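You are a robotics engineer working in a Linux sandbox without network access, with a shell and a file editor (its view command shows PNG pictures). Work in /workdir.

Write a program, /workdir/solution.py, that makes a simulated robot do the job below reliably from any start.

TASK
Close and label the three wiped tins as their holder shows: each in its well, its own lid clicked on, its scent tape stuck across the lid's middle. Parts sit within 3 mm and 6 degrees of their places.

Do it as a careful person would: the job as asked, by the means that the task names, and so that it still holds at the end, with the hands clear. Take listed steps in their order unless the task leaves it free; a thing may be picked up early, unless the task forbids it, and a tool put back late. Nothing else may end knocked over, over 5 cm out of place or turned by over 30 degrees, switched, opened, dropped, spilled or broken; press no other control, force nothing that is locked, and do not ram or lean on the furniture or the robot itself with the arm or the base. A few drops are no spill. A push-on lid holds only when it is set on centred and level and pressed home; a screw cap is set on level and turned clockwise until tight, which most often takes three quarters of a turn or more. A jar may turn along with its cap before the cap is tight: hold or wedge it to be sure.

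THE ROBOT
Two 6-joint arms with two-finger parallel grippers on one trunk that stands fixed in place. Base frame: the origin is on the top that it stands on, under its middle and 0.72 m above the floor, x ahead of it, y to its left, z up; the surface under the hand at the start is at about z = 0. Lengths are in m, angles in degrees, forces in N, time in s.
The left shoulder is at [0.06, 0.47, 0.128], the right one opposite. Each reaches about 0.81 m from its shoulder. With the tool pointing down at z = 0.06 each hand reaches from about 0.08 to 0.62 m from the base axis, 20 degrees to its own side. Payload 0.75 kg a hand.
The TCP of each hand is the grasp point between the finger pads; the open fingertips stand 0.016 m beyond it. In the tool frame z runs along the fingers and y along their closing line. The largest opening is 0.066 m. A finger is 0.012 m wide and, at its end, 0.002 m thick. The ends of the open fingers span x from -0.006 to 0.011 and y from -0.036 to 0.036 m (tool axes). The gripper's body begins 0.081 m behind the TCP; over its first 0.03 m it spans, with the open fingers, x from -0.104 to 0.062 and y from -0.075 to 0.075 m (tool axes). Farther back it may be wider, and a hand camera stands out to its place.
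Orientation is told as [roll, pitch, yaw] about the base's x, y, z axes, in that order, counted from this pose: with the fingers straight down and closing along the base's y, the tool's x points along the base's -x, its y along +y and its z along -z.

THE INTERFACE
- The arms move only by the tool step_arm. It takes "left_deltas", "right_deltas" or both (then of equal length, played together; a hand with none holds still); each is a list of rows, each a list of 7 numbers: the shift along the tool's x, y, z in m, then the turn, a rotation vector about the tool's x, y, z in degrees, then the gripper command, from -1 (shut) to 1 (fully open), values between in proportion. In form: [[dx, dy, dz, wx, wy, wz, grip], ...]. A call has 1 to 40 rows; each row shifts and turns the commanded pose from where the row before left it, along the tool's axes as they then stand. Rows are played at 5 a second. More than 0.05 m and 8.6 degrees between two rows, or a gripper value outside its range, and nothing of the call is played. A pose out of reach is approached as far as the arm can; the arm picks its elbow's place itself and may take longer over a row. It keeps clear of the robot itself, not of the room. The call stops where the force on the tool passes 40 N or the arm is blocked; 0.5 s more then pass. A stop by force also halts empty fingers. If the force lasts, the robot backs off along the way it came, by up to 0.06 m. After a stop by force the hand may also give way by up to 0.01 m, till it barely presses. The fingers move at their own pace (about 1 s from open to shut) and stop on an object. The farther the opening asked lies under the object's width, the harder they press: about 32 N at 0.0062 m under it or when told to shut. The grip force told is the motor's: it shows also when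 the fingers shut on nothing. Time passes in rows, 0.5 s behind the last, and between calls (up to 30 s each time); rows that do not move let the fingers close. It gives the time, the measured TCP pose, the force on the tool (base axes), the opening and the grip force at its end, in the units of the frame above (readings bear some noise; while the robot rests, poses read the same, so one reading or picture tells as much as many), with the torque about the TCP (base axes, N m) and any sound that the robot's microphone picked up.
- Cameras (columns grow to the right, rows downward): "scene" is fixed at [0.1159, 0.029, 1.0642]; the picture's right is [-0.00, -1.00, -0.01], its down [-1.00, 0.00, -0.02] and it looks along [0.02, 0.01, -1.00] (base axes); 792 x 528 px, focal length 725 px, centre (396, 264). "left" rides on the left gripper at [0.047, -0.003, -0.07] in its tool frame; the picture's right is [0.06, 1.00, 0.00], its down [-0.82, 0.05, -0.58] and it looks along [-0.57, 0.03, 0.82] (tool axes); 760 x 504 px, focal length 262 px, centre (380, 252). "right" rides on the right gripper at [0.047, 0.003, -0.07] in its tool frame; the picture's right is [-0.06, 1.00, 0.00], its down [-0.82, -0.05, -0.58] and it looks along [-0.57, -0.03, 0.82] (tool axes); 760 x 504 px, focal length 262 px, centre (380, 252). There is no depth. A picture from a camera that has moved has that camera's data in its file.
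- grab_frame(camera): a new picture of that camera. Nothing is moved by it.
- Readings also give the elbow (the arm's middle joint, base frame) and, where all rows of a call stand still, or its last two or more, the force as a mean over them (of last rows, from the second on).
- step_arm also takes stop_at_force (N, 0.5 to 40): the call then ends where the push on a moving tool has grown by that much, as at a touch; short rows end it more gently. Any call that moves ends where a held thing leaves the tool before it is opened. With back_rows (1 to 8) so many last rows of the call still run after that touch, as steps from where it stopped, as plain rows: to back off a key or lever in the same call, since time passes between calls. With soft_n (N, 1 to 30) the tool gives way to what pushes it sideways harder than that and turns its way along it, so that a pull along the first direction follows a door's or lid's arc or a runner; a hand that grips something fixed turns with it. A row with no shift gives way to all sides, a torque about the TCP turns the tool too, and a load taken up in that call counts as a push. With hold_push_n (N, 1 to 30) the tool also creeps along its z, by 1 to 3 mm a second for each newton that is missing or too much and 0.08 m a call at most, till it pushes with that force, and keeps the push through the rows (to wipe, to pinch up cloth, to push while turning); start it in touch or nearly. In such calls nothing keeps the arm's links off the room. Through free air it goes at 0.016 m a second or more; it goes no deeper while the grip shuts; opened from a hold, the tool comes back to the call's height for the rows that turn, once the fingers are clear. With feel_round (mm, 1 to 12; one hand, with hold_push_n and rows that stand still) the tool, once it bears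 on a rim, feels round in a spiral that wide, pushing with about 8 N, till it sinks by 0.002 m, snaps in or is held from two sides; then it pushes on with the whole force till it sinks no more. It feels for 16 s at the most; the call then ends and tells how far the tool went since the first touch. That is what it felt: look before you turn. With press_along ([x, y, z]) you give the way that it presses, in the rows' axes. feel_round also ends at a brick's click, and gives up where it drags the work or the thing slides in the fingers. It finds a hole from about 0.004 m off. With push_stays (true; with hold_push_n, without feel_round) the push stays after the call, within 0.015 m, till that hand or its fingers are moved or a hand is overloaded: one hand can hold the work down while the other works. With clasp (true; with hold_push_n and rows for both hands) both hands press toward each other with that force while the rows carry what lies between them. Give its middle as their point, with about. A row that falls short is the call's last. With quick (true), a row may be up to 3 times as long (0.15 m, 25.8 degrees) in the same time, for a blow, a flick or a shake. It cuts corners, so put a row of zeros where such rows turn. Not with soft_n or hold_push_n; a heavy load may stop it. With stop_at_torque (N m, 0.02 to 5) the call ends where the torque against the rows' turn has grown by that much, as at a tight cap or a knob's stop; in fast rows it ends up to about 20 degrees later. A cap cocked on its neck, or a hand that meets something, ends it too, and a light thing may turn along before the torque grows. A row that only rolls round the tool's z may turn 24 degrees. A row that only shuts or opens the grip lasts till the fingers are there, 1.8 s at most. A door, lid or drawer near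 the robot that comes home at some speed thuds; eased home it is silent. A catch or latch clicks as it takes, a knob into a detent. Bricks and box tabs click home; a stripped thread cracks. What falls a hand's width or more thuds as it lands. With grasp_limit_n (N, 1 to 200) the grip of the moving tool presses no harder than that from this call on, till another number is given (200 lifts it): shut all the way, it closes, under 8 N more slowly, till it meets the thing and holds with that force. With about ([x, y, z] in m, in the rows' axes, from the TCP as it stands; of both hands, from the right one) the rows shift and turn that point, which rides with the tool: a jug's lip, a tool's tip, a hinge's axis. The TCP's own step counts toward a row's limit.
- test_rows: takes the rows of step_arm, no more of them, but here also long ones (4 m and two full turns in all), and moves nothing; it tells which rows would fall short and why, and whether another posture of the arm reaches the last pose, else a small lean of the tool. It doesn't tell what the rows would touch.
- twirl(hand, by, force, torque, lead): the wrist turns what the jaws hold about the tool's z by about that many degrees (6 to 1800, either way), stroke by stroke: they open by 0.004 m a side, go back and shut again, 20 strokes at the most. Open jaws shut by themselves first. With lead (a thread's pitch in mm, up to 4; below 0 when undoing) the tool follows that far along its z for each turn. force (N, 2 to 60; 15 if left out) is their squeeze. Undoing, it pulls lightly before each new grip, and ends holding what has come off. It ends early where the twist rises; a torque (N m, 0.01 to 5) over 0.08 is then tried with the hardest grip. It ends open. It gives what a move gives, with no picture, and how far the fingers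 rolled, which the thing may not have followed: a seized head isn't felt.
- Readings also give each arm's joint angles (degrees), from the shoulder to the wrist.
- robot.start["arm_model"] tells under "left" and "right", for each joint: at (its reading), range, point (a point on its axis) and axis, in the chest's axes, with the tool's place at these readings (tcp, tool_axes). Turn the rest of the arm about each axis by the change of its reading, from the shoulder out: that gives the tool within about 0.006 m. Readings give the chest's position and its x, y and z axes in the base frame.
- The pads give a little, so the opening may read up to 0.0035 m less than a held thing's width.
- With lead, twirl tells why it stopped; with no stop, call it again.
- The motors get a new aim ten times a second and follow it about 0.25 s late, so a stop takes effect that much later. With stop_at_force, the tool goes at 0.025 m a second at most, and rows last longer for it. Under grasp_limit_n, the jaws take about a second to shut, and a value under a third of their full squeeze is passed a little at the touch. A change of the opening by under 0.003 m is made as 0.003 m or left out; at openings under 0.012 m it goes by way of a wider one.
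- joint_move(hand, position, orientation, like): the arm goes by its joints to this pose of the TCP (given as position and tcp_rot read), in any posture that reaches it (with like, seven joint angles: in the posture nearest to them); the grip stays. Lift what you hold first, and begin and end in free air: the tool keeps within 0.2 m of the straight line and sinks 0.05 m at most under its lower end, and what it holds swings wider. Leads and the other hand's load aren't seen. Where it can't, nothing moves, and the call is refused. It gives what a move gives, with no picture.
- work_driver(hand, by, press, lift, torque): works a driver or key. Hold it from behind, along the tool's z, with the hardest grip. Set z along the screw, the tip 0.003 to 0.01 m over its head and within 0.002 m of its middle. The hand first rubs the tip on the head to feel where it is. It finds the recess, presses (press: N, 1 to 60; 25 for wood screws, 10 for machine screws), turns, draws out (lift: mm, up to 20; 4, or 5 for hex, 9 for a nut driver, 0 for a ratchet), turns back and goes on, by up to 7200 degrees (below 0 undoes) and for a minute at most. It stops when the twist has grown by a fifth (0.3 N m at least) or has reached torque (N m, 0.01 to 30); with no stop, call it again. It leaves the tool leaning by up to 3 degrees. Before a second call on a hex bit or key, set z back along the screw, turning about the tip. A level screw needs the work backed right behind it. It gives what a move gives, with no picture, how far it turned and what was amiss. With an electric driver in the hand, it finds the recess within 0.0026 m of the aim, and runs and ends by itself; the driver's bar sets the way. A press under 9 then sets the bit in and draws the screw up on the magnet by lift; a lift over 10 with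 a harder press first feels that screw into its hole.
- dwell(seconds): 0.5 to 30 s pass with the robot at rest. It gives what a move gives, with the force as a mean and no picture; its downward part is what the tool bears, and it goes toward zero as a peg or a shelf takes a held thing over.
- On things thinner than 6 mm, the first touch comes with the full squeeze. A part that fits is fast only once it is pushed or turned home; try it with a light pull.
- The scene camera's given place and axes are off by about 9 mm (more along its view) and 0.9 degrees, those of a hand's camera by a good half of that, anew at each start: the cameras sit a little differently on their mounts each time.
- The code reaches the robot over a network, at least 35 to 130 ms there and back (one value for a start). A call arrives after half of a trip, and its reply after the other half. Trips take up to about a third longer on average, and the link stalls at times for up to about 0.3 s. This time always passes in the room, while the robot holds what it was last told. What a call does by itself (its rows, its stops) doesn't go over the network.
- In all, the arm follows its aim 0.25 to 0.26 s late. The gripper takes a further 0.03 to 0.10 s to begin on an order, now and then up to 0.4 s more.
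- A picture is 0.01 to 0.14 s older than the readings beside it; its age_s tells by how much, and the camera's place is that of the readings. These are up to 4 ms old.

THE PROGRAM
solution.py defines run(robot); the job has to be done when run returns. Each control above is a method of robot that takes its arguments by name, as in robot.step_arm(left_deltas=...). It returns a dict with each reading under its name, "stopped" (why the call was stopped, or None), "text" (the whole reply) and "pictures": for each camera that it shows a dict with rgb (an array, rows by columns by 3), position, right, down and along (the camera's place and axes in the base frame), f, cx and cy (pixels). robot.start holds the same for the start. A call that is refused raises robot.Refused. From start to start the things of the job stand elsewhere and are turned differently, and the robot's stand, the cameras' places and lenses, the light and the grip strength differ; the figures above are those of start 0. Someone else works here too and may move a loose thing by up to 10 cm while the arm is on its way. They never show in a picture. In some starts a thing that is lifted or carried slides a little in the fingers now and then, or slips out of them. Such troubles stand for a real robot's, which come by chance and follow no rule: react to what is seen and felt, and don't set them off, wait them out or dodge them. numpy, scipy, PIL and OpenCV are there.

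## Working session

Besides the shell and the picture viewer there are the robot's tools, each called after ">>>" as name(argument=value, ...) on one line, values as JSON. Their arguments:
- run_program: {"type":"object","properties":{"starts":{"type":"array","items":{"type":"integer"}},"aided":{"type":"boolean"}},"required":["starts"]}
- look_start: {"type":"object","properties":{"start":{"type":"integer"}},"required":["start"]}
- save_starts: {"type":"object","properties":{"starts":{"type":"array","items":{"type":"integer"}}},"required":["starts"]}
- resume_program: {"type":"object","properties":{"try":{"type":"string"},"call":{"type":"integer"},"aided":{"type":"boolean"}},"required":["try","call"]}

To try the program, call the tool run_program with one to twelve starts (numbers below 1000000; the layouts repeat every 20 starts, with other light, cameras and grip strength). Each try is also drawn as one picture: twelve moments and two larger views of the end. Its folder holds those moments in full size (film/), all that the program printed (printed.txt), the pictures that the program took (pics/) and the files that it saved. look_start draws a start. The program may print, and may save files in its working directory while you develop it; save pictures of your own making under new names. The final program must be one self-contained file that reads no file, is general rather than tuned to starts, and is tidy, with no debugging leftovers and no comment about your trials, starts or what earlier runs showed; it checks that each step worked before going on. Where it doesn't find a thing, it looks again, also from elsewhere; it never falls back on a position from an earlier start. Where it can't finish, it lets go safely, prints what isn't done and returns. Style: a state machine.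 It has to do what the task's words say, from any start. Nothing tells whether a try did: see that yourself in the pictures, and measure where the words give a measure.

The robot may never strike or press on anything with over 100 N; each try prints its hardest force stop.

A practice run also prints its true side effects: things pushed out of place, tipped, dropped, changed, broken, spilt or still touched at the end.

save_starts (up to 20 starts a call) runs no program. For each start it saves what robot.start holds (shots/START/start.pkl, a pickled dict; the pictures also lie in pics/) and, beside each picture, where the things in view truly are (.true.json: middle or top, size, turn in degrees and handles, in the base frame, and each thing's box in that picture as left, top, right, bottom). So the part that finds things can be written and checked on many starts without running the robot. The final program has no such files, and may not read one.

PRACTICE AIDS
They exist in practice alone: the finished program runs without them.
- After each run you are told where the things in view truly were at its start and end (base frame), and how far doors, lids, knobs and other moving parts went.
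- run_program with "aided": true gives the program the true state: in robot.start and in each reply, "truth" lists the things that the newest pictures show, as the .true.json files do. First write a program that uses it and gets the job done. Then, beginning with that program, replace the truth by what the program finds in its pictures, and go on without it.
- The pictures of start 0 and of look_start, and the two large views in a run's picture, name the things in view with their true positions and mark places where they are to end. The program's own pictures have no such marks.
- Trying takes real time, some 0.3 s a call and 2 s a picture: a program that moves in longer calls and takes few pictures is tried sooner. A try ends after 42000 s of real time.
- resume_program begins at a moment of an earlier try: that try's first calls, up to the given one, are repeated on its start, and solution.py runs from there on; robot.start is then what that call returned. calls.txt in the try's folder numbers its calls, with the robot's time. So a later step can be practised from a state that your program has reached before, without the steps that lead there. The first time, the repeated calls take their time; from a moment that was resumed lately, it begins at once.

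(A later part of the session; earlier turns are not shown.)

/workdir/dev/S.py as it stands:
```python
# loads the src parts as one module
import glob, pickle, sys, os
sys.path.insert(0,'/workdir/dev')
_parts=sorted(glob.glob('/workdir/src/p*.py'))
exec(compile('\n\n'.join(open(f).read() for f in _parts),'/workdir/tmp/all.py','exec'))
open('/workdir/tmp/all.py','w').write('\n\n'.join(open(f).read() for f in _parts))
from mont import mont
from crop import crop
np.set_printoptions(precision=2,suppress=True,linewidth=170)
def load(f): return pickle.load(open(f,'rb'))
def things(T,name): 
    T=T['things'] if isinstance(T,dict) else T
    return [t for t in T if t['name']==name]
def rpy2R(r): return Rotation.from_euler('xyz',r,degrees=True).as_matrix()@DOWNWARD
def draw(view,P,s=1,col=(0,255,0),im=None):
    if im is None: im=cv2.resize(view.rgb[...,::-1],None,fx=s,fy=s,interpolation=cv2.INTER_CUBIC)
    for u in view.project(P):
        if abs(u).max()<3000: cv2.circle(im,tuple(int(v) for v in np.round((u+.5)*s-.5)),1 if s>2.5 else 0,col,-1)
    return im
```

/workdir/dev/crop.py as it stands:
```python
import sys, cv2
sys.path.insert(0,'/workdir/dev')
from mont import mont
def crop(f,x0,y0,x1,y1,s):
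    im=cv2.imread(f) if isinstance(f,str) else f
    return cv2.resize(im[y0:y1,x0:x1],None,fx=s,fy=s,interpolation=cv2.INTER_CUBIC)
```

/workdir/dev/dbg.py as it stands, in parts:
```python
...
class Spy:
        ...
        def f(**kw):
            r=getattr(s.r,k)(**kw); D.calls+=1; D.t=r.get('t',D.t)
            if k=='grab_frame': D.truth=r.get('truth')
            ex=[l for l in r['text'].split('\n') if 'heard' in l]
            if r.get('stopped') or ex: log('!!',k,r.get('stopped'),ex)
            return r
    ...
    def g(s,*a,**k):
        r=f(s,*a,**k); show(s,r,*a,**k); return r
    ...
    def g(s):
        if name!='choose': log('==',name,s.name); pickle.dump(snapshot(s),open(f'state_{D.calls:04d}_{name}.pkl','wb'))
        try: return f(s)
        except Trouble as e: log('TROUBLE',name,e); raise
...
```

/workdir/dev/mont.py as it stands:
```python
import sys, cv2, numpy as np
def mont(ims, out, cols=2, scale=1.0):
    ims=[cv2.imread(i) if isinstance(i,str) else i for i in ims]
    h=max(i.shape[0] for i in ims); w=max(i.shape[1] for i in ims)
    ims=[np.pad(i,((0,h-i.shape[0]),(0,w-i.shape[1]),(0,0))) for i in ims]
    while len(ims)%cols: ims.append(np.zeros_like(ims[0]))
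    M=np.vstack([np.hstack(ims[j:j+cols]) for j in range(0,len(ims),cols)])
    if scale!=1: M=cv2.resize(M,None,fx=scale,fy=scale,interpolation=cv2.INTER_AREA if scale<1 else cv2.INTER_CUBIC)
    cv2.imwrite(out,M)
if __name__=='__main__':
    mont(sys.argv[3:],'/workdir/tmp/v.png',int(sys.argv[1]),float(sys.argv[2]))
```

```bash
cd /workdir/dev && cat > m14.py <<'EOF'
from S import *
T=[]
for d in sorted(glob.glob(f'/workdir/runs/{sys.argv[1]}_*')):
    for P in load(d+'/trials.pkl'): P['d']=d[-2:]; T.append(P)
print(len(T))
def bad(P): return P['end'] is None or P['end'][0]['tilt']>1 or P['end'][0]['centre'][2]>.0465
for P in T:
    P['bad']=bad(P)
    if P['bad']: print(P['d'],P['n'],'T',P['tilt'],'d %.1f p %.1f b %d lat %+.1f ez %+.1f'%(P['depth']*1e3,P['push']*1e3,P['back'],P['lat']*1e3,P['ez']*1e3),*['%+.1f,%+.1f,%+.1f |'%tuple(P[k]*1e3) for k in ('w1','w2','w3','w4','w5')],'lvl',P['level'][0]['tilt'],P['level'][1] and P['level'][1]['tilt'],'end',P['end'] and (P['end'][0]['tilt'],P['end'][0]['centre'][2]))
def tab(name,f,edges):
    x=np.array([f(P) for P in T]); b=np.array([P['bad'] for P in T]); print(name,*['[%g..%g) %d/%d'%(a,c,b[(x>=a)&(x<c)].sum(),((x>=a)&(x<c)).sum()) for a,c in zip(edges,edges[1:])])
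tab('tilt',lambda P:P['tilt'],[10,15,20]); tab('back',lambda P:P['back'],[0,1,2]); tab('depth',lambda P:P['depth']*1e3,[2,3,4,5,6,7]); tab('push',lambda P:P['push']*1e3,[0,1,1.5,2,2.5,3,3.5,4])
tab('true depth w3',lambda P:(-P['w3'][2]+P['ez'])*1e3,[-5,2,3,4,5,6,7,8,12]); tab('push w3',lambda P:P['w3'][0]*1e3,[-3,0,1,2,3,4,8]); tab('lat',lambda P:abs(P['w3'][1])*1e3,[0,.5,1,1.5,4]); tab('well',lambda P:P['n'],[0,1,2,3])
print('ez',np.mean([P['ez'] for P in T])*1e3,np.std([P['ez'] for P in T])*1e3)
EOF
python3 m14.py 034; grep -h -B6 -A25 "held thing left" ../runs/034_start29/log.txt | cut -c1-200 | head -60
```

```text
252
22 1 T 13 d 2.9 p 0.8 b 1 lat -0.4 ez +1.2 -4.5,-0.4,-2.7 | +1.0,+0.0,-2.7 | +2.0,+0.8,-2.9 | +1.8,-1.2,+2.1 | +3.0,+0.8,-5.3 | lvl 0 0 end (10, 0.049)
22 2 T 17 d 6.2 p 1.5 b 0 lat -0.9 ez -0.8 -6.4,-1.6,-3.8 | +2.5,-1.0,-1.6 | +4.7,+0.0,+0.0 | +4.8,+0.2,+0.3 | +7.0,-0.6,-5.0 | lvl 1 1 end (16, 0.05)
22 2 T 13 d 5.1 p 3.7 b 1 lat -0.2 ez -4.2 -4.9,+0.1,-3.0 | +4.8,-0.4,-4.2 | +5.5,-1.1,-2.4 | +1.6,+0.2,-3.7 | +2.8,-0.3,-6.5 | lvl 23 0 end (16, 0.05)
22 2 T 17 d 3.5 p 3.2 b 0 lat -0.7 ez -3.3 -6.0,-0.9,-3.9 | +3.5,-1.4,-2.0 | +4.4,-0.2,-2.0 | +4.4,-0.3,-2.0 | +4.9,-0.4,-4.4 | lvl 17 0 end (13, 0.05)
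26 0 T 13 d 5.9 p 1.5 b 0 lat -0.0 ez -1.2 -5.8,-0.2,-6.5 | +1.8,-0.5,-5.1 | +2.7,+0.2,-6.4 | +2.6,+0.3,-6.4 | +3.2,+0.4,-7.9 | lvl 5 1 end (6, 0.047)
26 1 T 13 d 3.8 p 2.7 b 0 lat -0.5 ez +1.1 -5.1,-0.7,-4.3 | +3.1,-0.6,-3.4 | +3.1,-0.2,-4.4 | +3.4,-0.2,-3.6 | +4.1,-0.2,-5.1 | lvl 5 0 end (7, 0.049)
28 0 T 17 d 3.7 p 3.8 b 0 lat -0.3 ez -0.0 -7.4,-0.1,-5.4 | +3.8,-0.4,-5.7 | +5.1,-0.2,-5.2 | +5.3,-0.5,-5.1 | +5.4,-0.4,-7.8 | lvl 4 1 end (6, 0.047)
28 0 T 13 d 5.3 p 3.2 b 0 lat +0.6 ez -2.6 -5.6,+0.2,-5.8 | +3.5,+0.5,-6.0 | +4.3,+0.3,-5.8 | +4.0,-0.2,-5.7 | +4.1,-0.5,-8.9 | lvl 5 0 end (5, 0.047)
28 0 T 17 d 2.3 p 0.8 b 0 lat +1.0 ez -0.2 -4.2,+1.4,-2.4 | +0.6,+1.7,-2.0 | +2.2,+1.0,-0.0 | +2.1,+1.7,+0.1 | +3.4,+1.4,-3.2 | lvl 2 2 end (15, 0.05)
28 0 T 17 d 2.6 p 1.6 b 1 lat -0.7 ez -4.1 -5.1,-1.7,-3.0 | +2.6,-0.5,-2.3 | +3.3,-2.0,-0.6 | +1.4,-0.9,-1.7 | +3.1,-0.8,-5.4 | lvl 6 1 end (10, 0.049)
28 1 T 13 d 4.4 p 2.9 b 0 lat +0.9 ez +0.5 -5.6,-0.3,-3.8 | +2.0,-0.2,-4.6 | +2.7,+0.1,-3.4 | +2.5,+0.0,-3.3 | +2.9,-0.4,-5.9 | lvl 3 1 end (7, 0.048)
28 1 T 13 d 2.9 p 3.4 b 1 lat -0.7 ez +0.6 -3.7,-0.8,-1.8 | +3.2,-0.5,-4.4 | +3.8,-0.0,-4.1 | +3.1,-1.0,-2.2 | +4.0,-0.5,-5.5 | lvl 7 1 end (10, 0.049)
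29 0 T 13 d 5.1 p 3.8 b 0 lat +1.0 ez -1.6 -3.4,+1.4,-5.7 | +3.1,+1.1,-6.0 | +3.4,+1.5,-6.6 | +3.4,+2.1,-6.3 | +4.5,+1.9,-7.3 | lvl 5 0 end (5, 0.048)
29 0 T 17 d 2.3 p 3.9 b 0 lat +0.7 ez -1.4 -5.5,+0.1,-2.7 | +2.9,+0.7,-2.7 | +2.6,+0.9,-1.9 | +2.8,+1.1,-1.6 | +3.5,+0.7,-6.8 | lvl 1 0 end (11, 0.049)
29 2 T 17 d 6.4 p 1.6 b 0 lat -0.1 ez +0.9 -3.9,-1.2,-10.3 | +0.5,-0.5,-11.1 | +2.0,-0.6,-5.7 | +2.2,-0.6,-5.7 | +2.3,-0.5,-6.6 | lvl 11 1 end (10, 0.049)
30 1 T 13 d 2.1 p 2.1 b 1 lat +0.9 ez +0.8 -4.6,+0.9,-1.6 | +1.8,-0.2,-2.5 | +1.9,+0.9,-2.3 | +0.8,+1.1,-1.1 | +2.0,+0.9,-5.7 | lvl 6 0 end (7, 0.048)
30 1 T 13 d 6.1 p 2.1 b 1 lat -0.0 ez -0.3 -5.0,+0.9,-4.3 | +0.2,-0.3,-6.7 | +2.5,+0.9,-5.8 | +1.5,-0.4,-6.3 | +2.6,-0.5,-6.7 | lvl 7 1 end (6, 0.048)
30 1 T 13 d 4.7 p 3.6 b 0 lat +0.2 ez -1.3 -6.3,+0.8,-4.2 | +1.8,+0.5,-5.2 | +3.1,+0.3,-4.8 | +2.7,+0.6,-4.2 | +2.7,+0.2,-6.9 | lvl 11 1 end (11, 0.049)
30 1 T 13 d 4.2 p 3.1 b 1 lat -0.3 ez -2.1 -4.0,-0.6,-4.7 | +3.0,-1.3,-5.0 | +3.7,-0.4,-4.7 | +1.0,+0.4,-4.2 | +2.0,-0.5,-7.2 | lvl 13 2 end (7, 0.049)
30 1 T 13 d 2.4 p 1.1 b 0 lat -0.3 ez -1.3 -2.9,-0.4,-2.1 | +2.3,+0.0,-3.1 | +2.5,-0.7,-3.5 | +2.7,+0.2,-3.2 | +5.2,-0.6,-6.7 | lvl 8 0 end (14, 0.05)
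30 1 T 17 d 6.2 p 1.2 b 0 lat -0.8 ez -5.5 -4.1,-0.9,-4.9 | +1.1,-0.7,-6.9 | +2.1,-2.0,-0.6 | +2.1,-2.3,-0.7 | +3.8,-2.6,-4.1 | lvl 10 4 end (9, 0.049)
30 2 T 13 d 2.1 p 1.1 b 0 lat +0.6 ez -0.4 -4.8,-0.3,-1.5 | +1.4,+1.8,-1.9 | +1.6,-0.1,-1.8 | +1.6,+0.0,-1.8 | +2.9,+0.5,-6.7 | lvl 1 0 end (8, 0.049)
30 2 T 13 d 3.4 p 1.6 b 0 lat -0.4 ez -2.1 -4.2,-0.4,-3.4 | +2.2,-1.1,-3.1 | +2.0,-0.1,-2.5 | +1.7,+0.0,-2.6 | +2.3,+0.7,-5.8 | lvl 10 0 end (11, 0.049)
30 2 T 13 d 2.7 p 3.7 b 1 lat -0.8 ez -0.7 -4.3,-1.3,-2.2 | +3.5,-1.2,-2.8 | +4.8,-1.3,-2.5 | +2.2,-0.8,-1.2 | +2.1,-0.6,-5.3 | lvl 13 7 end (13, 0.05)
tilt [10..15) 16/128 [15..20) 8/124
back [0..1) 16/125 [1..2) 8/127
depth [2..3) 9/65 [3..4) 4/53 [4..5) 3/50 [5..6) 4/54 [6..7) 4/30
push [0..1) 2/39 [1..1.5) 5/43 [1.5..2) 3/36 [2..2.5) 2/33 [2.5..3) 2/33 [3..3.5) 4/26 [3.5..4) 6/42
true depth w3 [-5..2) 10/38 [2..3) 2/27 [3..4) 4/41 [4..5) 2/47 [5..6) 5/49 [6..7) 1/31 [7..8) 0/16 [8..12) 0/3
push w3 [-3..0) 0/7 [0..1) 0/29 [1..2) 4/69 [2..3) 8/73 [3..4) 6/50 [4..8) 6/24
lat [0..0.5) 12/125 [0.5..1) 6/58 [1..1.5) 3/45 [1.5..4) 3/24
well [0..1) 7/84 [1..2) 10/84 [2..3) 7/84
ez -0.27166056708002034 1.0022415154616107
[337 396s]   upd ('lid', 0) True surprise 2.0 [217.1 163.9  51.9] T[222. 162.  48.] z[0.039, 0.057] tilt5 yaw12.0
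[337 396s]   round ('lid', 0) True q 0.65 0.76 90 [218.  163.4  52.3] tilt 6.5 T[222. 162.  48.] z[0.039, 0.057] tilt5 yaw12.0
[341 399s] view 61 fetch
[341 399s]   upd ('lid', 0) True surprise 1.0 [216.9 163.9  52.4] T[222. 162.  48.] z[0.039, 0.057] tilt5 yaw12.0
[341 399s]   round ('lid', 0) True q 0.64 0.78 90 [216.6 163.8  53.1] tilt 6.8 T[222. 162.  48.] z[0.039, 0.057] tilt5 yaw12.0
[347 406s]   grip left 0.052000000000000005 0.0585 32.3 [217.1 163.8  43.7]
[348 408s] !! step_arm stopped in row 3 (left hand): the held thing left the tool; the commanded pose is now the measured one []
[348 408s] TROUBLE fetch the left hand was stopped: stopped in row 3 (left hand): the held thing left the tool; the commanded pose is now the measured one
[348 408s] == withdraw ('lid', 0)
[349 410s]   grip left 0.066 0.0655 0.1 [216.6 164.5  59.3]
[353 414s] == fetch ('lid', 0)
[355 416s]   angles (-15, 0)
[357 419s] view 62 fetch
[357 419s]   upd ('lid', 0) True surprise 2.7 [216.8 163.9  52.7] T[221. 162.  48.] z[0.038, 0.057] tilt6 yaw7.0
[357 419s]   round ('lid', 0) True q 0.68 0.82 90 [215.7 163.7  52.5] tilt 7.4 T[221. 162.  48.] z[0.038, 0.057] tilt6 yaw7.0
[363 424s] view 63 fetch
[363 424s]   upd ('lid', 0) True surprise 1.7 [216.7 163.9  52.8] T[221. 162.  48.] z[0.038, 0.057] tilt6 yaw7.0
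[363 424s]   round ('lid', 0) True q 0.62 0.85 90 [216.1 163.6  53.1] tilt 7.3 T[221. 162.  48.] z[0.038, 0.057] tilt6 yaw7.0
[372 434s]   grip left 0.052000000000000005 0.058 31.8 [216.8 163.3  44.5]
[374 436s] == cap ('lid', 0)
[376 439s] view 64 cap_sight_well
[376 439s]   held [-0.1 -0.2  0.6 -0.5  1.7  0. ] q 0.68 [233.4 124.6 102.9] T[238. 122.  98.] z[0.089, 0.108] tilt6 yaw-41.0
[376 439s]   upd ('tin', 0) True surprise 0.8 [215.2 164.8  48. ] T[220. 162.  29.] z[0.01, 0.048] tilt0 yaw-111.0
[376 439s]   round ('tin', 0) True q 0.84 0.84 54 [216.  165.1  48.3] tilt 0.7 T[220. 162.  29.] z[0.01, 0.048] tilt0 yaw-111.0
[384 450s] view 65 cap
[388 455s]   grip left 0.066 0.066 0.0 [215.1 163.2  43.7]
[391 458s] view 66 cap
[391 458s] TRIAL {'tilt': 13, 'depth': 0.002772929583133773, 'push': 0.0021321843340831505, 'back': 1, 'lat': -0.0006758932151251458, 'n': 0, 'ez': np.float64(-0.0011543917781280059), 'w1': array([-0.
[391 458s] == fetch ('lid', 0)
[395 461s]   angles (-15, 0)
[397 464s] view 67 fetch
[397 464s]   upd ('lid', 0) True surprise 0.4 [215.4 164.5  50.4] T[220. 161.  45.] z[0.039, 0.051] tilt0 yaw-41.0
[397 464s]   round ('lid', 0) True q 0.80 0.80 90 [215.5 164.4  50. ] tilt 3.3 T[220. 161.  45.] z[0.039, 0.051] tilt0 yaw-41.0
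```

```bash
cd /workdir && ls src dev && wc -l src/*.py && cat src/p5_job.py
```

```text
dev:
R.py
S.py
V.py
a1.py
a2.py
a3.py
a4.py
b1.py
b2.py
b3.py
b4.py
b5.py
b6.py
b7.py
b8.py
b9.py
build.sh
c1.py
c2.py
crop.py
d1.py
d2.py
d3.py
d4.py
dbg.py
e1.py
e10.py
e11.py
e12.py
e13.py
e14.py
e15.py
e16.py
e17.py
e18.py
e19.py
e2.py
e20.py
e21.py
e3.py
e4.py
e5.py
e6.py
e7.py
e8.py
e9.py
ed.py
f1.py
g1.py
h1.py
k1.py
k2.py
k3.py
k4.py
lib0.py
m1.py
m10.py
m11.py
m12.py
m13.py
m14.py
m2.py
m3.py
m4.py
m5.py
m6.py
m7.py
m8.py
m9.py
mont.py
old
plot.py
show.py
t1.py
vis0.py
x0.py

src:
p1_geom.py
p2_vision.py
p3_arm.py
p4_scene.py
p5_job.py
  141 src/p1_geom.py
  397 src/p2_vision.py
  243 src/p3_arm.py
  252 src/p4_scene.py
  462 src/p5_job.py
 1495 total
# ---------------------------------------------------------------- the job

TRIES = 5
STEPS = ("tin", "lid", "tape")
UNDONE = {"tin": "isn't in its well", "lid": "isn't closed", "tape": "isn't labelled"}


def tape_axes(azimuth, tilt, swing):
    """Tool axes with one finger over the other, pointing down by tilt along the azimuth, and swung in the pads' plane."""
    return about("z", azimuth) @ about("y", tilt - 90) @ about("z", 90) @ DOWNWARD @ about("y", swing)


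def pin_axes(azimuth, tilt):
    """Tool axes of the left hand where it faces the right one, leaning the farther away the steeper that is."""
    return about("z", azimuth) @ about("y", max(tilt - 12, 32)) @ about("z", -90) @ DOWNWARD


class Job:
    """The state machine: each state does one step, checks it, and returns the next state."""

    def __init__(self, robot):
        self.robot, self.belief = robot, Belief()
        self.left, self.right = Arm(robot, "left", self.belief), Arm(robot, "right", self.belief)
        self.left.other, self.right.other = self.right, self.left
        self.scene = Scene(robot, self.belief, self.left, self.right)
        self.done, self.failures = set(), collections.Counter()
        self.name = self.held = self.source = self.swing = self.azimuth = self.tilt = None

    def run(self):
        after_trouble = {self.seat: self.put_back, self.cap: self.put_back, self.peel: self.back_off, self.lay: self.stand_by,
                         self.lower: self.pin, self.pin: self.release, self.release: self.rub, self.rub: self.inspect,
                         self.stand_by: self.stand_by, self.finish: self.report}
        state = self.survey
        while state:
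            try:
                state = state()
            except (Trouble, self.robot.Refused) as trouble:
                print(f"{state.__name__}: {trouble}")
                self.failures[self.name] += 1
                state = after_trouble.get(state, self.withdraw) if self.failures[self.name] < 2 * TRIES else self.report

    # helpers

    def grasp_angles(self, tips):
        """The left hand's yaw and pitch that keep it off the robot's body, and farthest from the other tins and lids."""
        arm = self.left
        others = [(self.belief.pose(name).p, PARTS[name[0]].radius) for name in itertools.product(PARTS, range(3))]
        others = [(top, radius) for top, radius in others if top[2] > tips[2] - 0.003 and norm((top - tips)[:2]) > 0.03]

        def cost(angles):
            gaps, (yaw, pitch) = [0.012], angles
            for top, radius in others:
                depth = max(top[2] - tips[2], 0)
                offset = abs((top - tips) @ about("z", yaw))[:2] - (0.006 + 0.35 * depth, 0.035 + 0.52 * depth)
                gaps.append(norm(np.maximum(offset, 0)) - radius)
            return 0.00004 * abs(yaw + 15) + 0.0008 * pitch - min(gaps)

        with_margin = arm.facing(tips)((-0.006, 0, -0.002))
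        for angles in sorted(itertools.product(range(-105, 61, 15), (0, 10, 20)), key=cost):
            if arm.reaches(hand_at(np.r_[tips[:2], TRAVEL], downward(*angles)), hand_at(with_margin, downward(*angles))):
                return angles
        raise Trouble(f"the {self.name[0]} is out of reach")

    def left_view(self):
        """A view of the left camera; a tin or lid in that hand is measured, and masked."""
        arm, kind = self.left, self.name[0]
        view = HandView(arm)
        if self.held and kind in PARTS:
            held = self.scene.see_held(view, kind, self.held)
            if held is None or arm.width < 2 * PARTS[kind].radius - 0.0045:
                raise Trouble(f"the {kind} has slipped")
            self.held = held
            view.hide(cylinder(arm.pose @ held, PARTS[kind]))
        return view

    def sight_well(self, hand, sighted):
        """Bring the left hand to this pose in the well's frame and sight the well; follow the holder if it was moved."""
        arm = self.left
        for _ in range(3):
            well = self.scene.well(self.name[1], HOLDER_TOP).p
            stands = {lean: arm.facing(well) @ Pose(R=about("y", -lean)) @ hand for lean in range(0, 25, 4)}
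            arm.travel(stands[min(stands, key=lambda lean: arm.awkwardness([stands[lean]]) + 0.02 * lean)])
            if sighted(self.left_view()) and norm(self.scene.well(self.name[1], HOLDER_TOP).p - well) < 0.01:
                return True
            arm.park()
            self.scene.find_holder()
            arm.travel(hand_at(self.belief.pose("holder").p + (0.02, 0, 0.15), DOWNWARD))
            self.scene.see_holder(self.left_view(), 0.12)
        return False

    def again(self, state, why):
        """Repeat a state after a miss that did no harm."""
        self.failures[self.name] += 1
        if self.failures[self.name] >= TRIES:
            raise Trouble(why)
        return state

    def let_go(self):
        self.left.move(self.left.pose)
        self.left.grip(OPEN)
        self.held = None

    # states

    def survey(self):
        for out in (0.42, 0.55, 0.3):
            self.right.park(out)
            self.left.park(out)
            if self.scene.find_holder():
                break
        else:
            raise Trouble("the holder isn't to be found")
        self.scene.calibrate(self.right)
        self.right.park()
        self.scene.calibrate(self.left)
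        self.scene.read_legend()
        self.left.rise(0.15)
        self.scene.find_tins_and_lids()
        return self.choose

    def choose(self):
        """Take the next step that is due: all tins, then all lids, then all tapes."""
        for before, step in zip((None,) + STEPS, STEPS):
            for number in range(3):
                self.name = step, number
                if self.name not in self.done and self.failures[self.name] < TRIES and (not before or (before, number) in self.done):
                    return self.peel if step == "tape" else self.fetch
        return self.finish

    def fetch(self):
        """Take a tin or lid from where it stands."""
        arm, name, part = self.left, self.name, PARTS[self.name[0]]

        def over(height):
            return hand_at(self.belief.pose(name).p + UP * height, downward(yaw, pitch))

        for _ in range(3):
            top = self.belief.pose(name).p
            arm.rise(TRAVEL)
            arm.opening = OPEN
            arm.travel(arm.facing(np.r_[top[:2], TRAVEL]) @ hand_at((0, 0, 0), DOWNWARD))
            yaw, pitch = self.grasp_angles(top - UP * part.grip_depth)
            arm.travel(over(TRAVEL - top[2]), over(0.035))
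            if self.scene.see_round(HandView(arm), name, 0.015):
                arm.settle(over(0.008), 0.001)
                if self.scene.see_round(HandView(arm), name, 0.005):
                    break
            arm.rise(TRAVEL)
            self.scene.find_again(name)
        else:
            raise Trouble(f"the {name[0]} isn't where it was just seen")
        arm.settle(over(0.006), 0.001)
        arm.move(over(-part.grip_depth), pace=0.008)
        arm.settle(over(-part.grip_depth), 0.0008)
        held = arm.pose.inverse() @ flat(*self.belief.pose(name).p, yaw)
        held.p[1] = 0
        arm.grip(2 * part.radius - 0.006)
        if arm.width < 2 * part.radius - 0.0045:
            raise Trouble(f"the fingers found no {name[0]}")
        self.held, self.source = held, arm.pose
        if name[0] == "tin":
            self.scene.filled.discard(name[1])
        arm.rise(CARRY + part.height - part.grip_depth)
        return self.seat if name[0] == "tin" else self.cap

    def seat(self):
        """Lower the held tin into its well."""
        arm, number = self.left, self.name[1]
        if not self.sight_well(Pose((0.045, 0, 0.094)) @ self.held.inverse(), lambda view: self.scene.see_holder(view, 0.02)):
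            raise Trouble("the well isn't to be seen")
        seated = arm.facing(self.scene.well(number, TIN_TOP).p)

        def tin(height):
            return seated @ Pose(UP * height) @ self.held.inverse()

        arm.move(tin(CARRY - WELL_FLOOR), tin(0.022))
        arm.settle(tin(0.016))
        arm.move(tin(-0.003), pace=0.004)
        if (arm.pose @ self.held).p[2] > TIN_TOP + 0.004:
            arm.rise(CARRY + 0.017)
            return self.again(self.seat, "the tin doesn't go into its well")
        self.let_go()
        self.scene.filled.add(number)
        arm.rise(0.075)
        fit = self.scene.see_in_well(HandView(arm), self.name, TIN_TOP)
        if not fit or norm(fit.pose.p - seated.p) > 0.005:
            raise Trouble("the tin doesn't sit in its well")
        self.done.add(self.name)
        return self.choose

    def cap(self):
        """Hook the tilted lid over the tin's near rim, push it against the neck, and let it down level."""
        arm, tin = self.left, ("tin", self.name[1])
        if not self.sight_well(Pose((0.045, 0, 0.082)) @ self.held.inverse(), lambda view: self.scene.see_in_well(view, tin, TIN_TOP)):
            self.done.discard(tin)
            raise Trouble("the tin isn't in its well")
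        rim, arm.snapped = arm.facing(self.belief.pose(tin).p), False

        def lid(push, depth, tilt):
            near_edge = rim @ Pose((push - NECK_RADIUS, 0, -depth), about("y", -tilt))
            return near_edge @ Pose((NECK_RADIUS, 0, PARTS["lid"].height)) @ self.held.inverse()

        arm.move(lid(-0.006, -0.014, 13), lid(-0.006, -0.003, 13), pace=0.015)
        arm.settle(lid(-0.006, -0.002, 13), 0.0007)
        arm.move(lid(-0.005, 0.0035, 13), pace=0.003)
        arm.move(lid(0.0022, 0.0035, 13), pace=0.002)
        arm.move(lid(0.0032, 0.0035, 0), pace=0.008)
        arm.move(arm.pose)
        arm.move(Pose(np.r_[arm.pose.p[:2], lid(0, 0.01, 0).p[2]], arm.pose.R), pace=0.002)
        if (arm.pose @ self.held).p[2] > LID_TOP + 0.009:
            arm.rise(CARRY + 0.003)
            return self.again(self.cap, "the lid doesn't go over the tin's rim")
        self.let_go()
        arm.rise(0.075)
        return self.press

    def push_on(self, spot, force):
        """Push on a spot of the lid with shut fingers, harder step by step, until it snaps or the fingers slide."""
        arm = self.left

        def finger(height):
            return arm.facing(np.r_[spot[:2], LID_TOP]) @ hand_at(UP * height, DOWNWARD)

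        arm.move(finger(0.016), pace=0.01)
        arm.settle(finger(0.012), 0.001)
        for depth in np.arange(0, 0.03, 0.003):
            q = arm.path([finger(-depth)], 0.05)[-1]
            if not arm.play([q + arm.lead(q, np.sign(q - arm.q) * [0, 1, 0, 0, 0, 0])] * 2) or arm.snapped:
                break
            if arm.reply["left_contact_force"][2] > force or norm((arm.pose(TIP) - spot)[:2]) > 0.007:
                break
        if arm.anchored:
            arm.move(arm.pose, pace=0.01)
        arm.rise(LID_TOP + 0.018)

    def press(self):
        """Press the lid home in its middle; if it has jammed askew, nudge one side after the other."""
        arm, view = self.left, HandView(self.left)
        self.scene.see_holder(view, 0.02)
        if not self.scene.see_in_well(view, self.name, LID_TOP + 0.002, 0.002):
            raise Trouble("the lid doesn't sit on its tin")
        lid = arm.facing(self.belief.pose(self.name).p)
        arm.grip(0)
        for side in (None, (-0.02, 0, 0), (0.012, 0, 0), (-0.002, 0.016, 0), (-0.002, -0.016, 0)):
            if side and not arm.snapped:
                self.push_on(lid(side), 20)
            if not arm.snapped:
                self.push_on(lid((-0.002, 0, 0)), 34)
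        arm.rise(0.075)
        arm.grip(OPEN)
        if not arm.snapped:
            raise Trouble("the lid didn't snap")
        if not self.scene.see_in_well(HandView(arm), self.name, LID_TOP):
            raise Trouble("the lid isn't on its tin")
        self.done.add(self.name)
        return self.choose

    def laying_plan(self, swing):
        """The least awkward way for the right hand to lay a tape on the lid: its cost, azimuth and tilt."""
        lid = self.scene.well(self.name[1], LID_TOP).p

        def cost(azimuth, tilt):
            axes, tips = tape_axes(azimuth, tilt, swing), lid - about("z", azimuth)[:, 0] * 0.017
            goals = [hand_at(np.r_[tips[:2], CLEAR], axes), hand_at(tips, axes)]
            return self.right.awkwardness(goals) + 0.02 * abs(azimuth + swing - 40) + 0.08 * abs(tilt - 45)

        return min((cost(*way), *way) for way in itertools.product(range(-15, 91, 15), (40, 45, 52)))

    def peel(self):
        """Pinch a tape's free end and peel it off the block."""
        arm, name = self.right, self.name
        self.left.park()
        arm.rise(CLEAR)
        arm.opening = OPEN
        if name not in self.belief.index or self.failures[name]:
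            arm.park()
            self.scene.find_tapes(sorted(self.scene.on_block | {name[1]}))

        def grasp(tilt, swing, back=0.0, up=0.0):
            tape = self.belief.pose(name)
            tips = tape((0.008 - TAPE_LENGTH / 2, 0, up - 0.001)) - back * tape_axes(tape.yaw, tilt, 0)[:, 2]
            return hand_at(tips, tape_axes(tape.yaw, tilt, swing))

        def approach(tilt, swing):
            return [grasp(70, swing, 0.04, 0.03), grasp(tilt + 15, swing, 0.045, 0.01), grasp(tilt, swing, 0.025), grasp(tilt, swing)]

        ways = itertools.product((35, 45, 55), (0, 15, 30))
        tilt, self.swing = min(ways, key=lambda way: arm.awkwardness(approach(*way)) + 0.04 * way[0] + 0.02 * way[1])
        arm.opening = 0.03
        arm.travel(*approach(tilt, self.swing)[:2])
        if not self.scene.see_tape(HandView(arm), name, (8, 5, 3, 2)):
            raise Trouble("the tape isn't where it was")
        arm.move(grasp(tilt, self.swing, 0.025))
        if not self.scene.see_tape(HandView(arm), name, (4, 3, 2)):
            raise Trouble("the tape isn't where it was")
        arm.opening = 0.024
        arm.settle(grasp(tilt, self.swing, 0.02), 0.001)
        arm.move(grasp(tilt, self.swing), pace=0.005)
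        arm.settle(grasp(tilt, self.swing))
        arm.grip(0)
        self.source, pinched = arm.pose, 0.008 * np.cos(np.radians(tilt))
        self.held = Pose(TIP, about("y", -self.swing) @ tape_axes(0, 0, 0).T @ about("y", 5)) @ Pose((TAPE_LENGTH / 2 - pinched, 0, 0))
        arm.move(arm.pose.shifted(UP * (CLEAR - BLOCK_TOP)), pace=0.006)
        if HandView(arm).fit(TAPE_EDGES, self.belief.pose(name), spread(0.004, 0.001, 0.5, 4), (8, 5, 3, 2)).quality > 0.7:
            self.held = None
            raise Trouble("the tape stayed on the block")
        self.scene.on_block.discard(name[1])
        return self.lay

    def lay(self):
        """Hold the tape over the lid, and see by the left camera how it sits in the fingers."""
        left, right, name, lid = self.left, self.right, self.name, ("lid", self.name[1])
        _, self.azimuth, self.tilt = self.laying_plan(self.swing)
        along, slope = about("z", self.azimuth)[:, 0], about("z", self.azimuth) @ about("y", self.tilt + 5)
        left.travel(self.over_tape(0.03, 0.055))
        if not self.scene.see_in_well(HandView(left), lid, LID_TOP):
            raise Trouble("the lid isn't where it was")

        def hover(height):
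            far_end = self.belief.pose(lid)((0, 0, height)) + along * (TAPE_LENGTH / 2 - 0.001)
            return Pose(far_end, slope) @ Pose((-TAPE_LENGTH / 2, 0, 0)) @ self.held.inverse()

        right.travel(hover(0.045).shifted(-along * 0.03), hover(0.02).shifted(-along * 0.01), hover(0.013))
        for attempt in range(4):
            view = HandView(left)
            tape = self.scene.track_tape(view, name, right.pose @ self.held, np.r_[0.001, 0.001, 0.0015, np.radians([2, 3, 2])])
            if tape is None:
                raise Trouble("the tape isn't in the fingers")
            self.held = right.pose.inverse() @ tape
            miss = right.pose.twist_to(hover(0.01))
            if attempt and norm(miss[:2]) < 0.0015 and norm(miss[3:]) < 0.06:
                break
            right.settle(hover(0.01), 0.0015)
        return self.lower

    def lower(self):
        """Let the tape down with its far end on the lid, and steer that end by the left camera until it sticks."""
        right, middle = self.right, self.belief.pose(("lid", self.name[1])).p
        crease = Pose((-TAPE_LENGTH / 6, 0, 0))
        for height in (0.021, 0.017, 0.014, 0.011, 0.008, 0.005, -0.001):
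            tape = right.pose @ self.held @ crease
            profile = bent_tape(tape.tilt, tape.p[2] - middle[2])
            laid = flat(*tape.p[:2], middle[2], tape.yaw) @ Pose((-profile[1, 0], 0, 0))
            if 0 < height < 0.02:
                fit = HandView(self.left).fit(bent_tape_edges(profile), laid, spread(0.002, 0.0003, 0.3, 3), (6, 4, 3, 2))
                if fit.quality > 0.5:
                    tape, laid = fit.pose @ laid.inverse() @ tape, fit.pose
                    self.held = right.pose.inverse() @ tape @ crease.inverse()
            goal = flat(*middle, laid.yaw)((bent_tape(tape.tilt, height)[1, 0], 0, height))
            right.move(right.pose.shifted(goal - tape.p), pace=0.003, learn=height > 0)
        return self.pin

    def over_tape(self, offset, height):
        """The left hand's pose with its fingertips over the laid tape, that far along it from the lid's middle."""
        tips = flat(*self.belief.pose(("lid", self.name[1])).p, self.azimuth)((offset, 0, height))
        return hand_at(tips, pin_axes(self.azimuth, self.tilt))

    def pin(self):
        """Hold the tape down with the left fingers, since it sticks to the right ones too."""
        self.left.grip(0)
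        self.left.move(self.over_tape(0.006, 0.012), pace=0.01)
        self.left.move(self.over_tape(0.006, 0.008))
        self.left.move(self.over_tape(0.006, -0.004), pace=0.003)
        return self.release

    def release(self):
        """Open the right fingers and draw them off the tape, level with the lid."""
        right, along = self.right, about("z", self.azimuth)[:, 0]
        self.held, right.opening = None, 0.013
        opened = right.pose @ Pose((0, 0.006 * np.sign(right.pose.R[2, 1]), 0))
        right.move(opened, pace=0.002)
        right.move(opened.shifted(-along * 0.025), pace=0.002)
        right.move(right.pose.shifted(UP * 0.05 - along * 0.02))
        return self.rub

    def rub(self):
        """Press the tape down all along."""
        left, finger = self.left, self.over_tape
        left.move(finger(0.006, 0.01), pace=0.006)
        for offset in (-0.004, -0.012, -0.02, 0.013, 0.02):
            left.move(finger(offset, 0.008), pace=0.01)
            left.move(finger(offset, -0.003), finger(offset, 0.008), pace=0.004)
        return self.inspect

    def inspect(self):
        """See that the tape lies across the lid's middle."""
        left, lid = self.left, Pose(self.belief.pose(("lid", self.name[1])).p)
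        left.rise(LID_TOP + 0.015)
        left.opening = OPEN
        for stand in (self.over_tape(0.01, 0.04), self.over_tape(0.03, 0.055), self.over_tape(0, 0.07)):
            left.travel(stand)
            view = HandView(left)
            middle = fit_ring(view, PARTS["lid"].ring, lid).pose.p
            tape = self.scene.track_tape(view, self.name, flat(*middle, self.azimuth), spread(0.001, 0.0005, 0.5, 2))
            if tape and norm((tape.p - middle)[:2]) < 0.003:
                self.done.add(self.name)
                return self.choose
        self.failures[self.name] = TRIES      # a tape that is stuck down can't be taken up again
        raise Trouble("the tape doesn't lie across the lid's middle")

    def put_back(self):
        """Set a tin or lid down where it was taken; if it has fallen, note where that was."""
        left, part = self.left, PARTS[self.name[0]]
        if self.held and left.width > 2 * part.radius - 0.0045:
            left.rise(CARRY + part.height - part.grip_depth)
            left.travel(Pose((*self.source.p[:2], left.pose.p[2]), self.source.R), self.source.shifted(UP * 0.02))
            left.settle(self.source.shifted(UP * 0.015), 0.001)
            left.move(self.source, pace=0.005)
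            self.let_go()
        elif self.held:
            self.belief.put(self.name, Pose((*left.pose.p[:2], part.height)), 0.03, 0.02)
        return self.withdraw

    def back_off(self):
        """Draw the right fingers back from the block, so that they don't lift a tape with them."""
        if self.held:
            return self.stand_by
        self.right.grip(0.024)
        if self.right.pose(TIP)[2] < BLOCK_TOP + 0.02:
            self.right.move(self.right.pose @ Pose((0, 0, -0.03)), pace=0.005)
        return self.withdraw

    def stand_by(self):
        """Take the held tape aside and sight the lid anew; after the second try, stick the tape back on the block."""
        left, right, lid = self.left, self.right, ("lid", self.name[1])
        right.rise(CLEAR)
        left.park()
        over_block = self.source.shifted(UP * (CLEAR - BLOCK_TOP))
        if self.failures[self.name] in (1, 3):
            right.travel(Pose((0.28, self.belief.pose(lid).p[1] - 0.27, over_block.p[2]), over_block.R))
            self.sight_well(hand_at((0, 0, 0.08), DOWNWARD), lambda view: self.scene.see_in_well(view, lid, LID_TOP))
            return self.lay
        self.held = None
        right.travel(over_block)
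        right.move(self.source, pace=0.006)
        return self.back_off

    def withdraw(self):
        """Open the left hand, and get both hands clear."""
        self.held = None
        self.left.grip(OPEN)
        self.left.rise(TRAVEL)
        self.right.rise(CLEAR)
        if self.name is None:
            return self.survey if self.failures[None] < 3 else self.finish
        return self.choose

    def finish(self):
        self.right.park()
        self.left.park()
        return self.report

    def report(self):
        for number in range(3):
            for step in STEPS:
                if (step, number) not in self.done:
                    print(f"Not done: the tin for well {number + 1} {UNDONE[step]}.")
        return None


def run(robot):
    Job(robot).run()
```

```bash
cd /workdir && cat dev/e21.py && cat dev/m14.py
```

```text
import random
D.loops=collections.Counter(); D.trials=[]
def tr(kind,p):
    T=_things(LABEL[kind])
    return min(T,key=lambda t:norm((np.array(t['centre'])-p)[:2])) if T else None
def cap(self):
    arm, tin = self.left, ("tin", self.name[1])
    if not self.sight_well(Pose((0.045, 0, 0.082)) @ self.held.inverse(), lambda view: self.scene.see_in_well(view, tin, TIN_TOP)):
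        self.done.discard(tin)
        raise Trouble("the tin isn't in its well")
    rim, arm.snapped = arm.facing(self.belief.pose(tin).p), False
    rnd=random.Random(int(D.t*1000)+D.calls)
    P=dict(tilt=rnd.choice((13,17)),depth=rnd.uniform(.002,.0065),push=rnd.uniform(.0005,.004),back=rnd.choice((0,1)),lat=rnd.uniform(-.001,.001),n=self.name[1])
    P['ez']=(arm.pose@self.held).p[2]-tr('lid',arm.pose.p)['centre'][2]-.006
    def lid(push, depth, tilt):
        near_edge = rim @ Pose((push - NECK_RADIUS, P['lat'], -depth), about("y", -tilt))
        return near_edge @ Pose((NECK_RADIUS, 0, PARTS["lid"].height)) @ self.held.inverse()
    def where(): return (rim.inverse()@arm.pose@self.held)((-NECK_RADIUS,0,-.012))+(NECK_RADIUS,0,0)
    def see(k):
        HandView(arm); l,t=tr('lid',rim.p),tr('tin',rim.p); P[k]=(l,t)
    T,d,p=P['tilt'],P['depth'],P['push']
    arm.move(lid(-0.006, -0.014, T), lid(-0.006, -0.003, T), pace=0.015)
    arm.settle(lid(-0.006, -0.002, T), 0.0007)
    arm.move(lid(-0.005, d, T), pace=0.003); P['w1']=where()
    arm.move(lid(p, d, T), pace=0.002); P['w2']=where()
    arm.move(lid(p, d, 0), pace=0.008); P['w3']=where(); see('level')
    if P['back']: arm.move(lid(min(p,.0006), d, 0), pace=0.002)
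    else: arm.move(arm.pose)
    P['w4']=where()
    arm.move(Pose(np.r_[arm.pose.p[:2], lid(0, 0.01, 0).p[2]], arm.pose.R), pace=0.002); P['w5']=where()
    if (arm.pose @ self.held).p[2] > LID_TOP + 0.009:
        P['end']=None; D.trials.append(P); pickle.dump(D.trials,open('trials.pkl','wb'))
        arm.rise(CARRY + 0.003)
        log('AGAIN high'); return self.cap
    self.let_go()
    arm.rise(0.075)
    see('end'); D.trials.append(P); pickle.dump(D.trials,open('trials.pkl','wb')); log('TRIAL',{k:v for k,v in P.items() if k not in('level','end')},P['end'][0]['tilt'],P['end'][0]['centre'])
    D.loops[self.name]+=1; self.failures[self.name]=0
    if D.loops[self.name]>=14: return self.press
    self.belief.put(self.name,Pose(rim.p+UP*.003),.002,.002)
    return self.fetch
Job.cap=cap; state('cap')
Job.peel=lambda s: s.finish
from S import *
T=[]
for d in sorted(glob.glob(f'/workdir/runs/{sys.argv[1]}_*')):
    for P in load(d+'/trials.pkl'): P['d']=d[-2:]; T.append(P)
print(len(T))
def bad(P): return P['end'] is None or P['end'][0]['tilt']>1 or P['end'][0]['centre'][2]>.0465
for P in T:
    P['bad']=bad(P)
    if P['bad']: print(P['d'],P['n'],'T',P['tilt'],'d %.1f p %.1f b %d lat %+.1f ez %+.1f'%(P['depth']*1e3,P['push']*1e3,P['back'],P['lat']*1e3,P['ez']*1e3),*['%+.1f,%+.1f,%+.1f |'%tuple(P[k]*1e3) for k in ('w1','w2','w3','w4','w5')],'lvl',P['level'][0]['tilt'],P['level'][1] and P['level'][1]['tilt'],'end',P['end'] and (P['end'][0]['tilt'],P['end'][0]['centre'][2]))
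def tab(name,f,edges):
    x=np.array([f(P) for P in T]); b=np.array([P['bad'] for P in T]); print(name,*['[%g..%g) %d/%d'%(a,c,b[(x>=a)&(x<c)].sum(),((x>=a)&(x<c)).sum()) for a,c in zip(edges,edges[1:])])
tab('tilt',lambda P:P['tilt'],[10,15,20]); tab('back',lambda P:P['back'],[0,1,2]); tab('depth',lambda P:P['depth']*1e3,[2,3,4,5,6,7]); tab('push',lambda P:P['push']*1e3,[0,1,1.5,2,2.5,3,3.5,4])
tab('true depth w3',lambda P:(-P['w3'][2]+P['ez'])*1e3,[-5,2,3,4,5,6,7,8,12]); tab('push w3',lambda P:P['w3'][0]*1e3,[-3,0,1,2,3,4,8]); tab('lat',lambda P:abs(P['w3'][1])*1e3,[0,.5,1,1.5,4]); tab('well',lambda P:P['n'],[0,1,2,3])
print('ez',np.mean([P['ez'] for P in T])*1e3,np.std([P['ez'] for P in T])*1e3)
```

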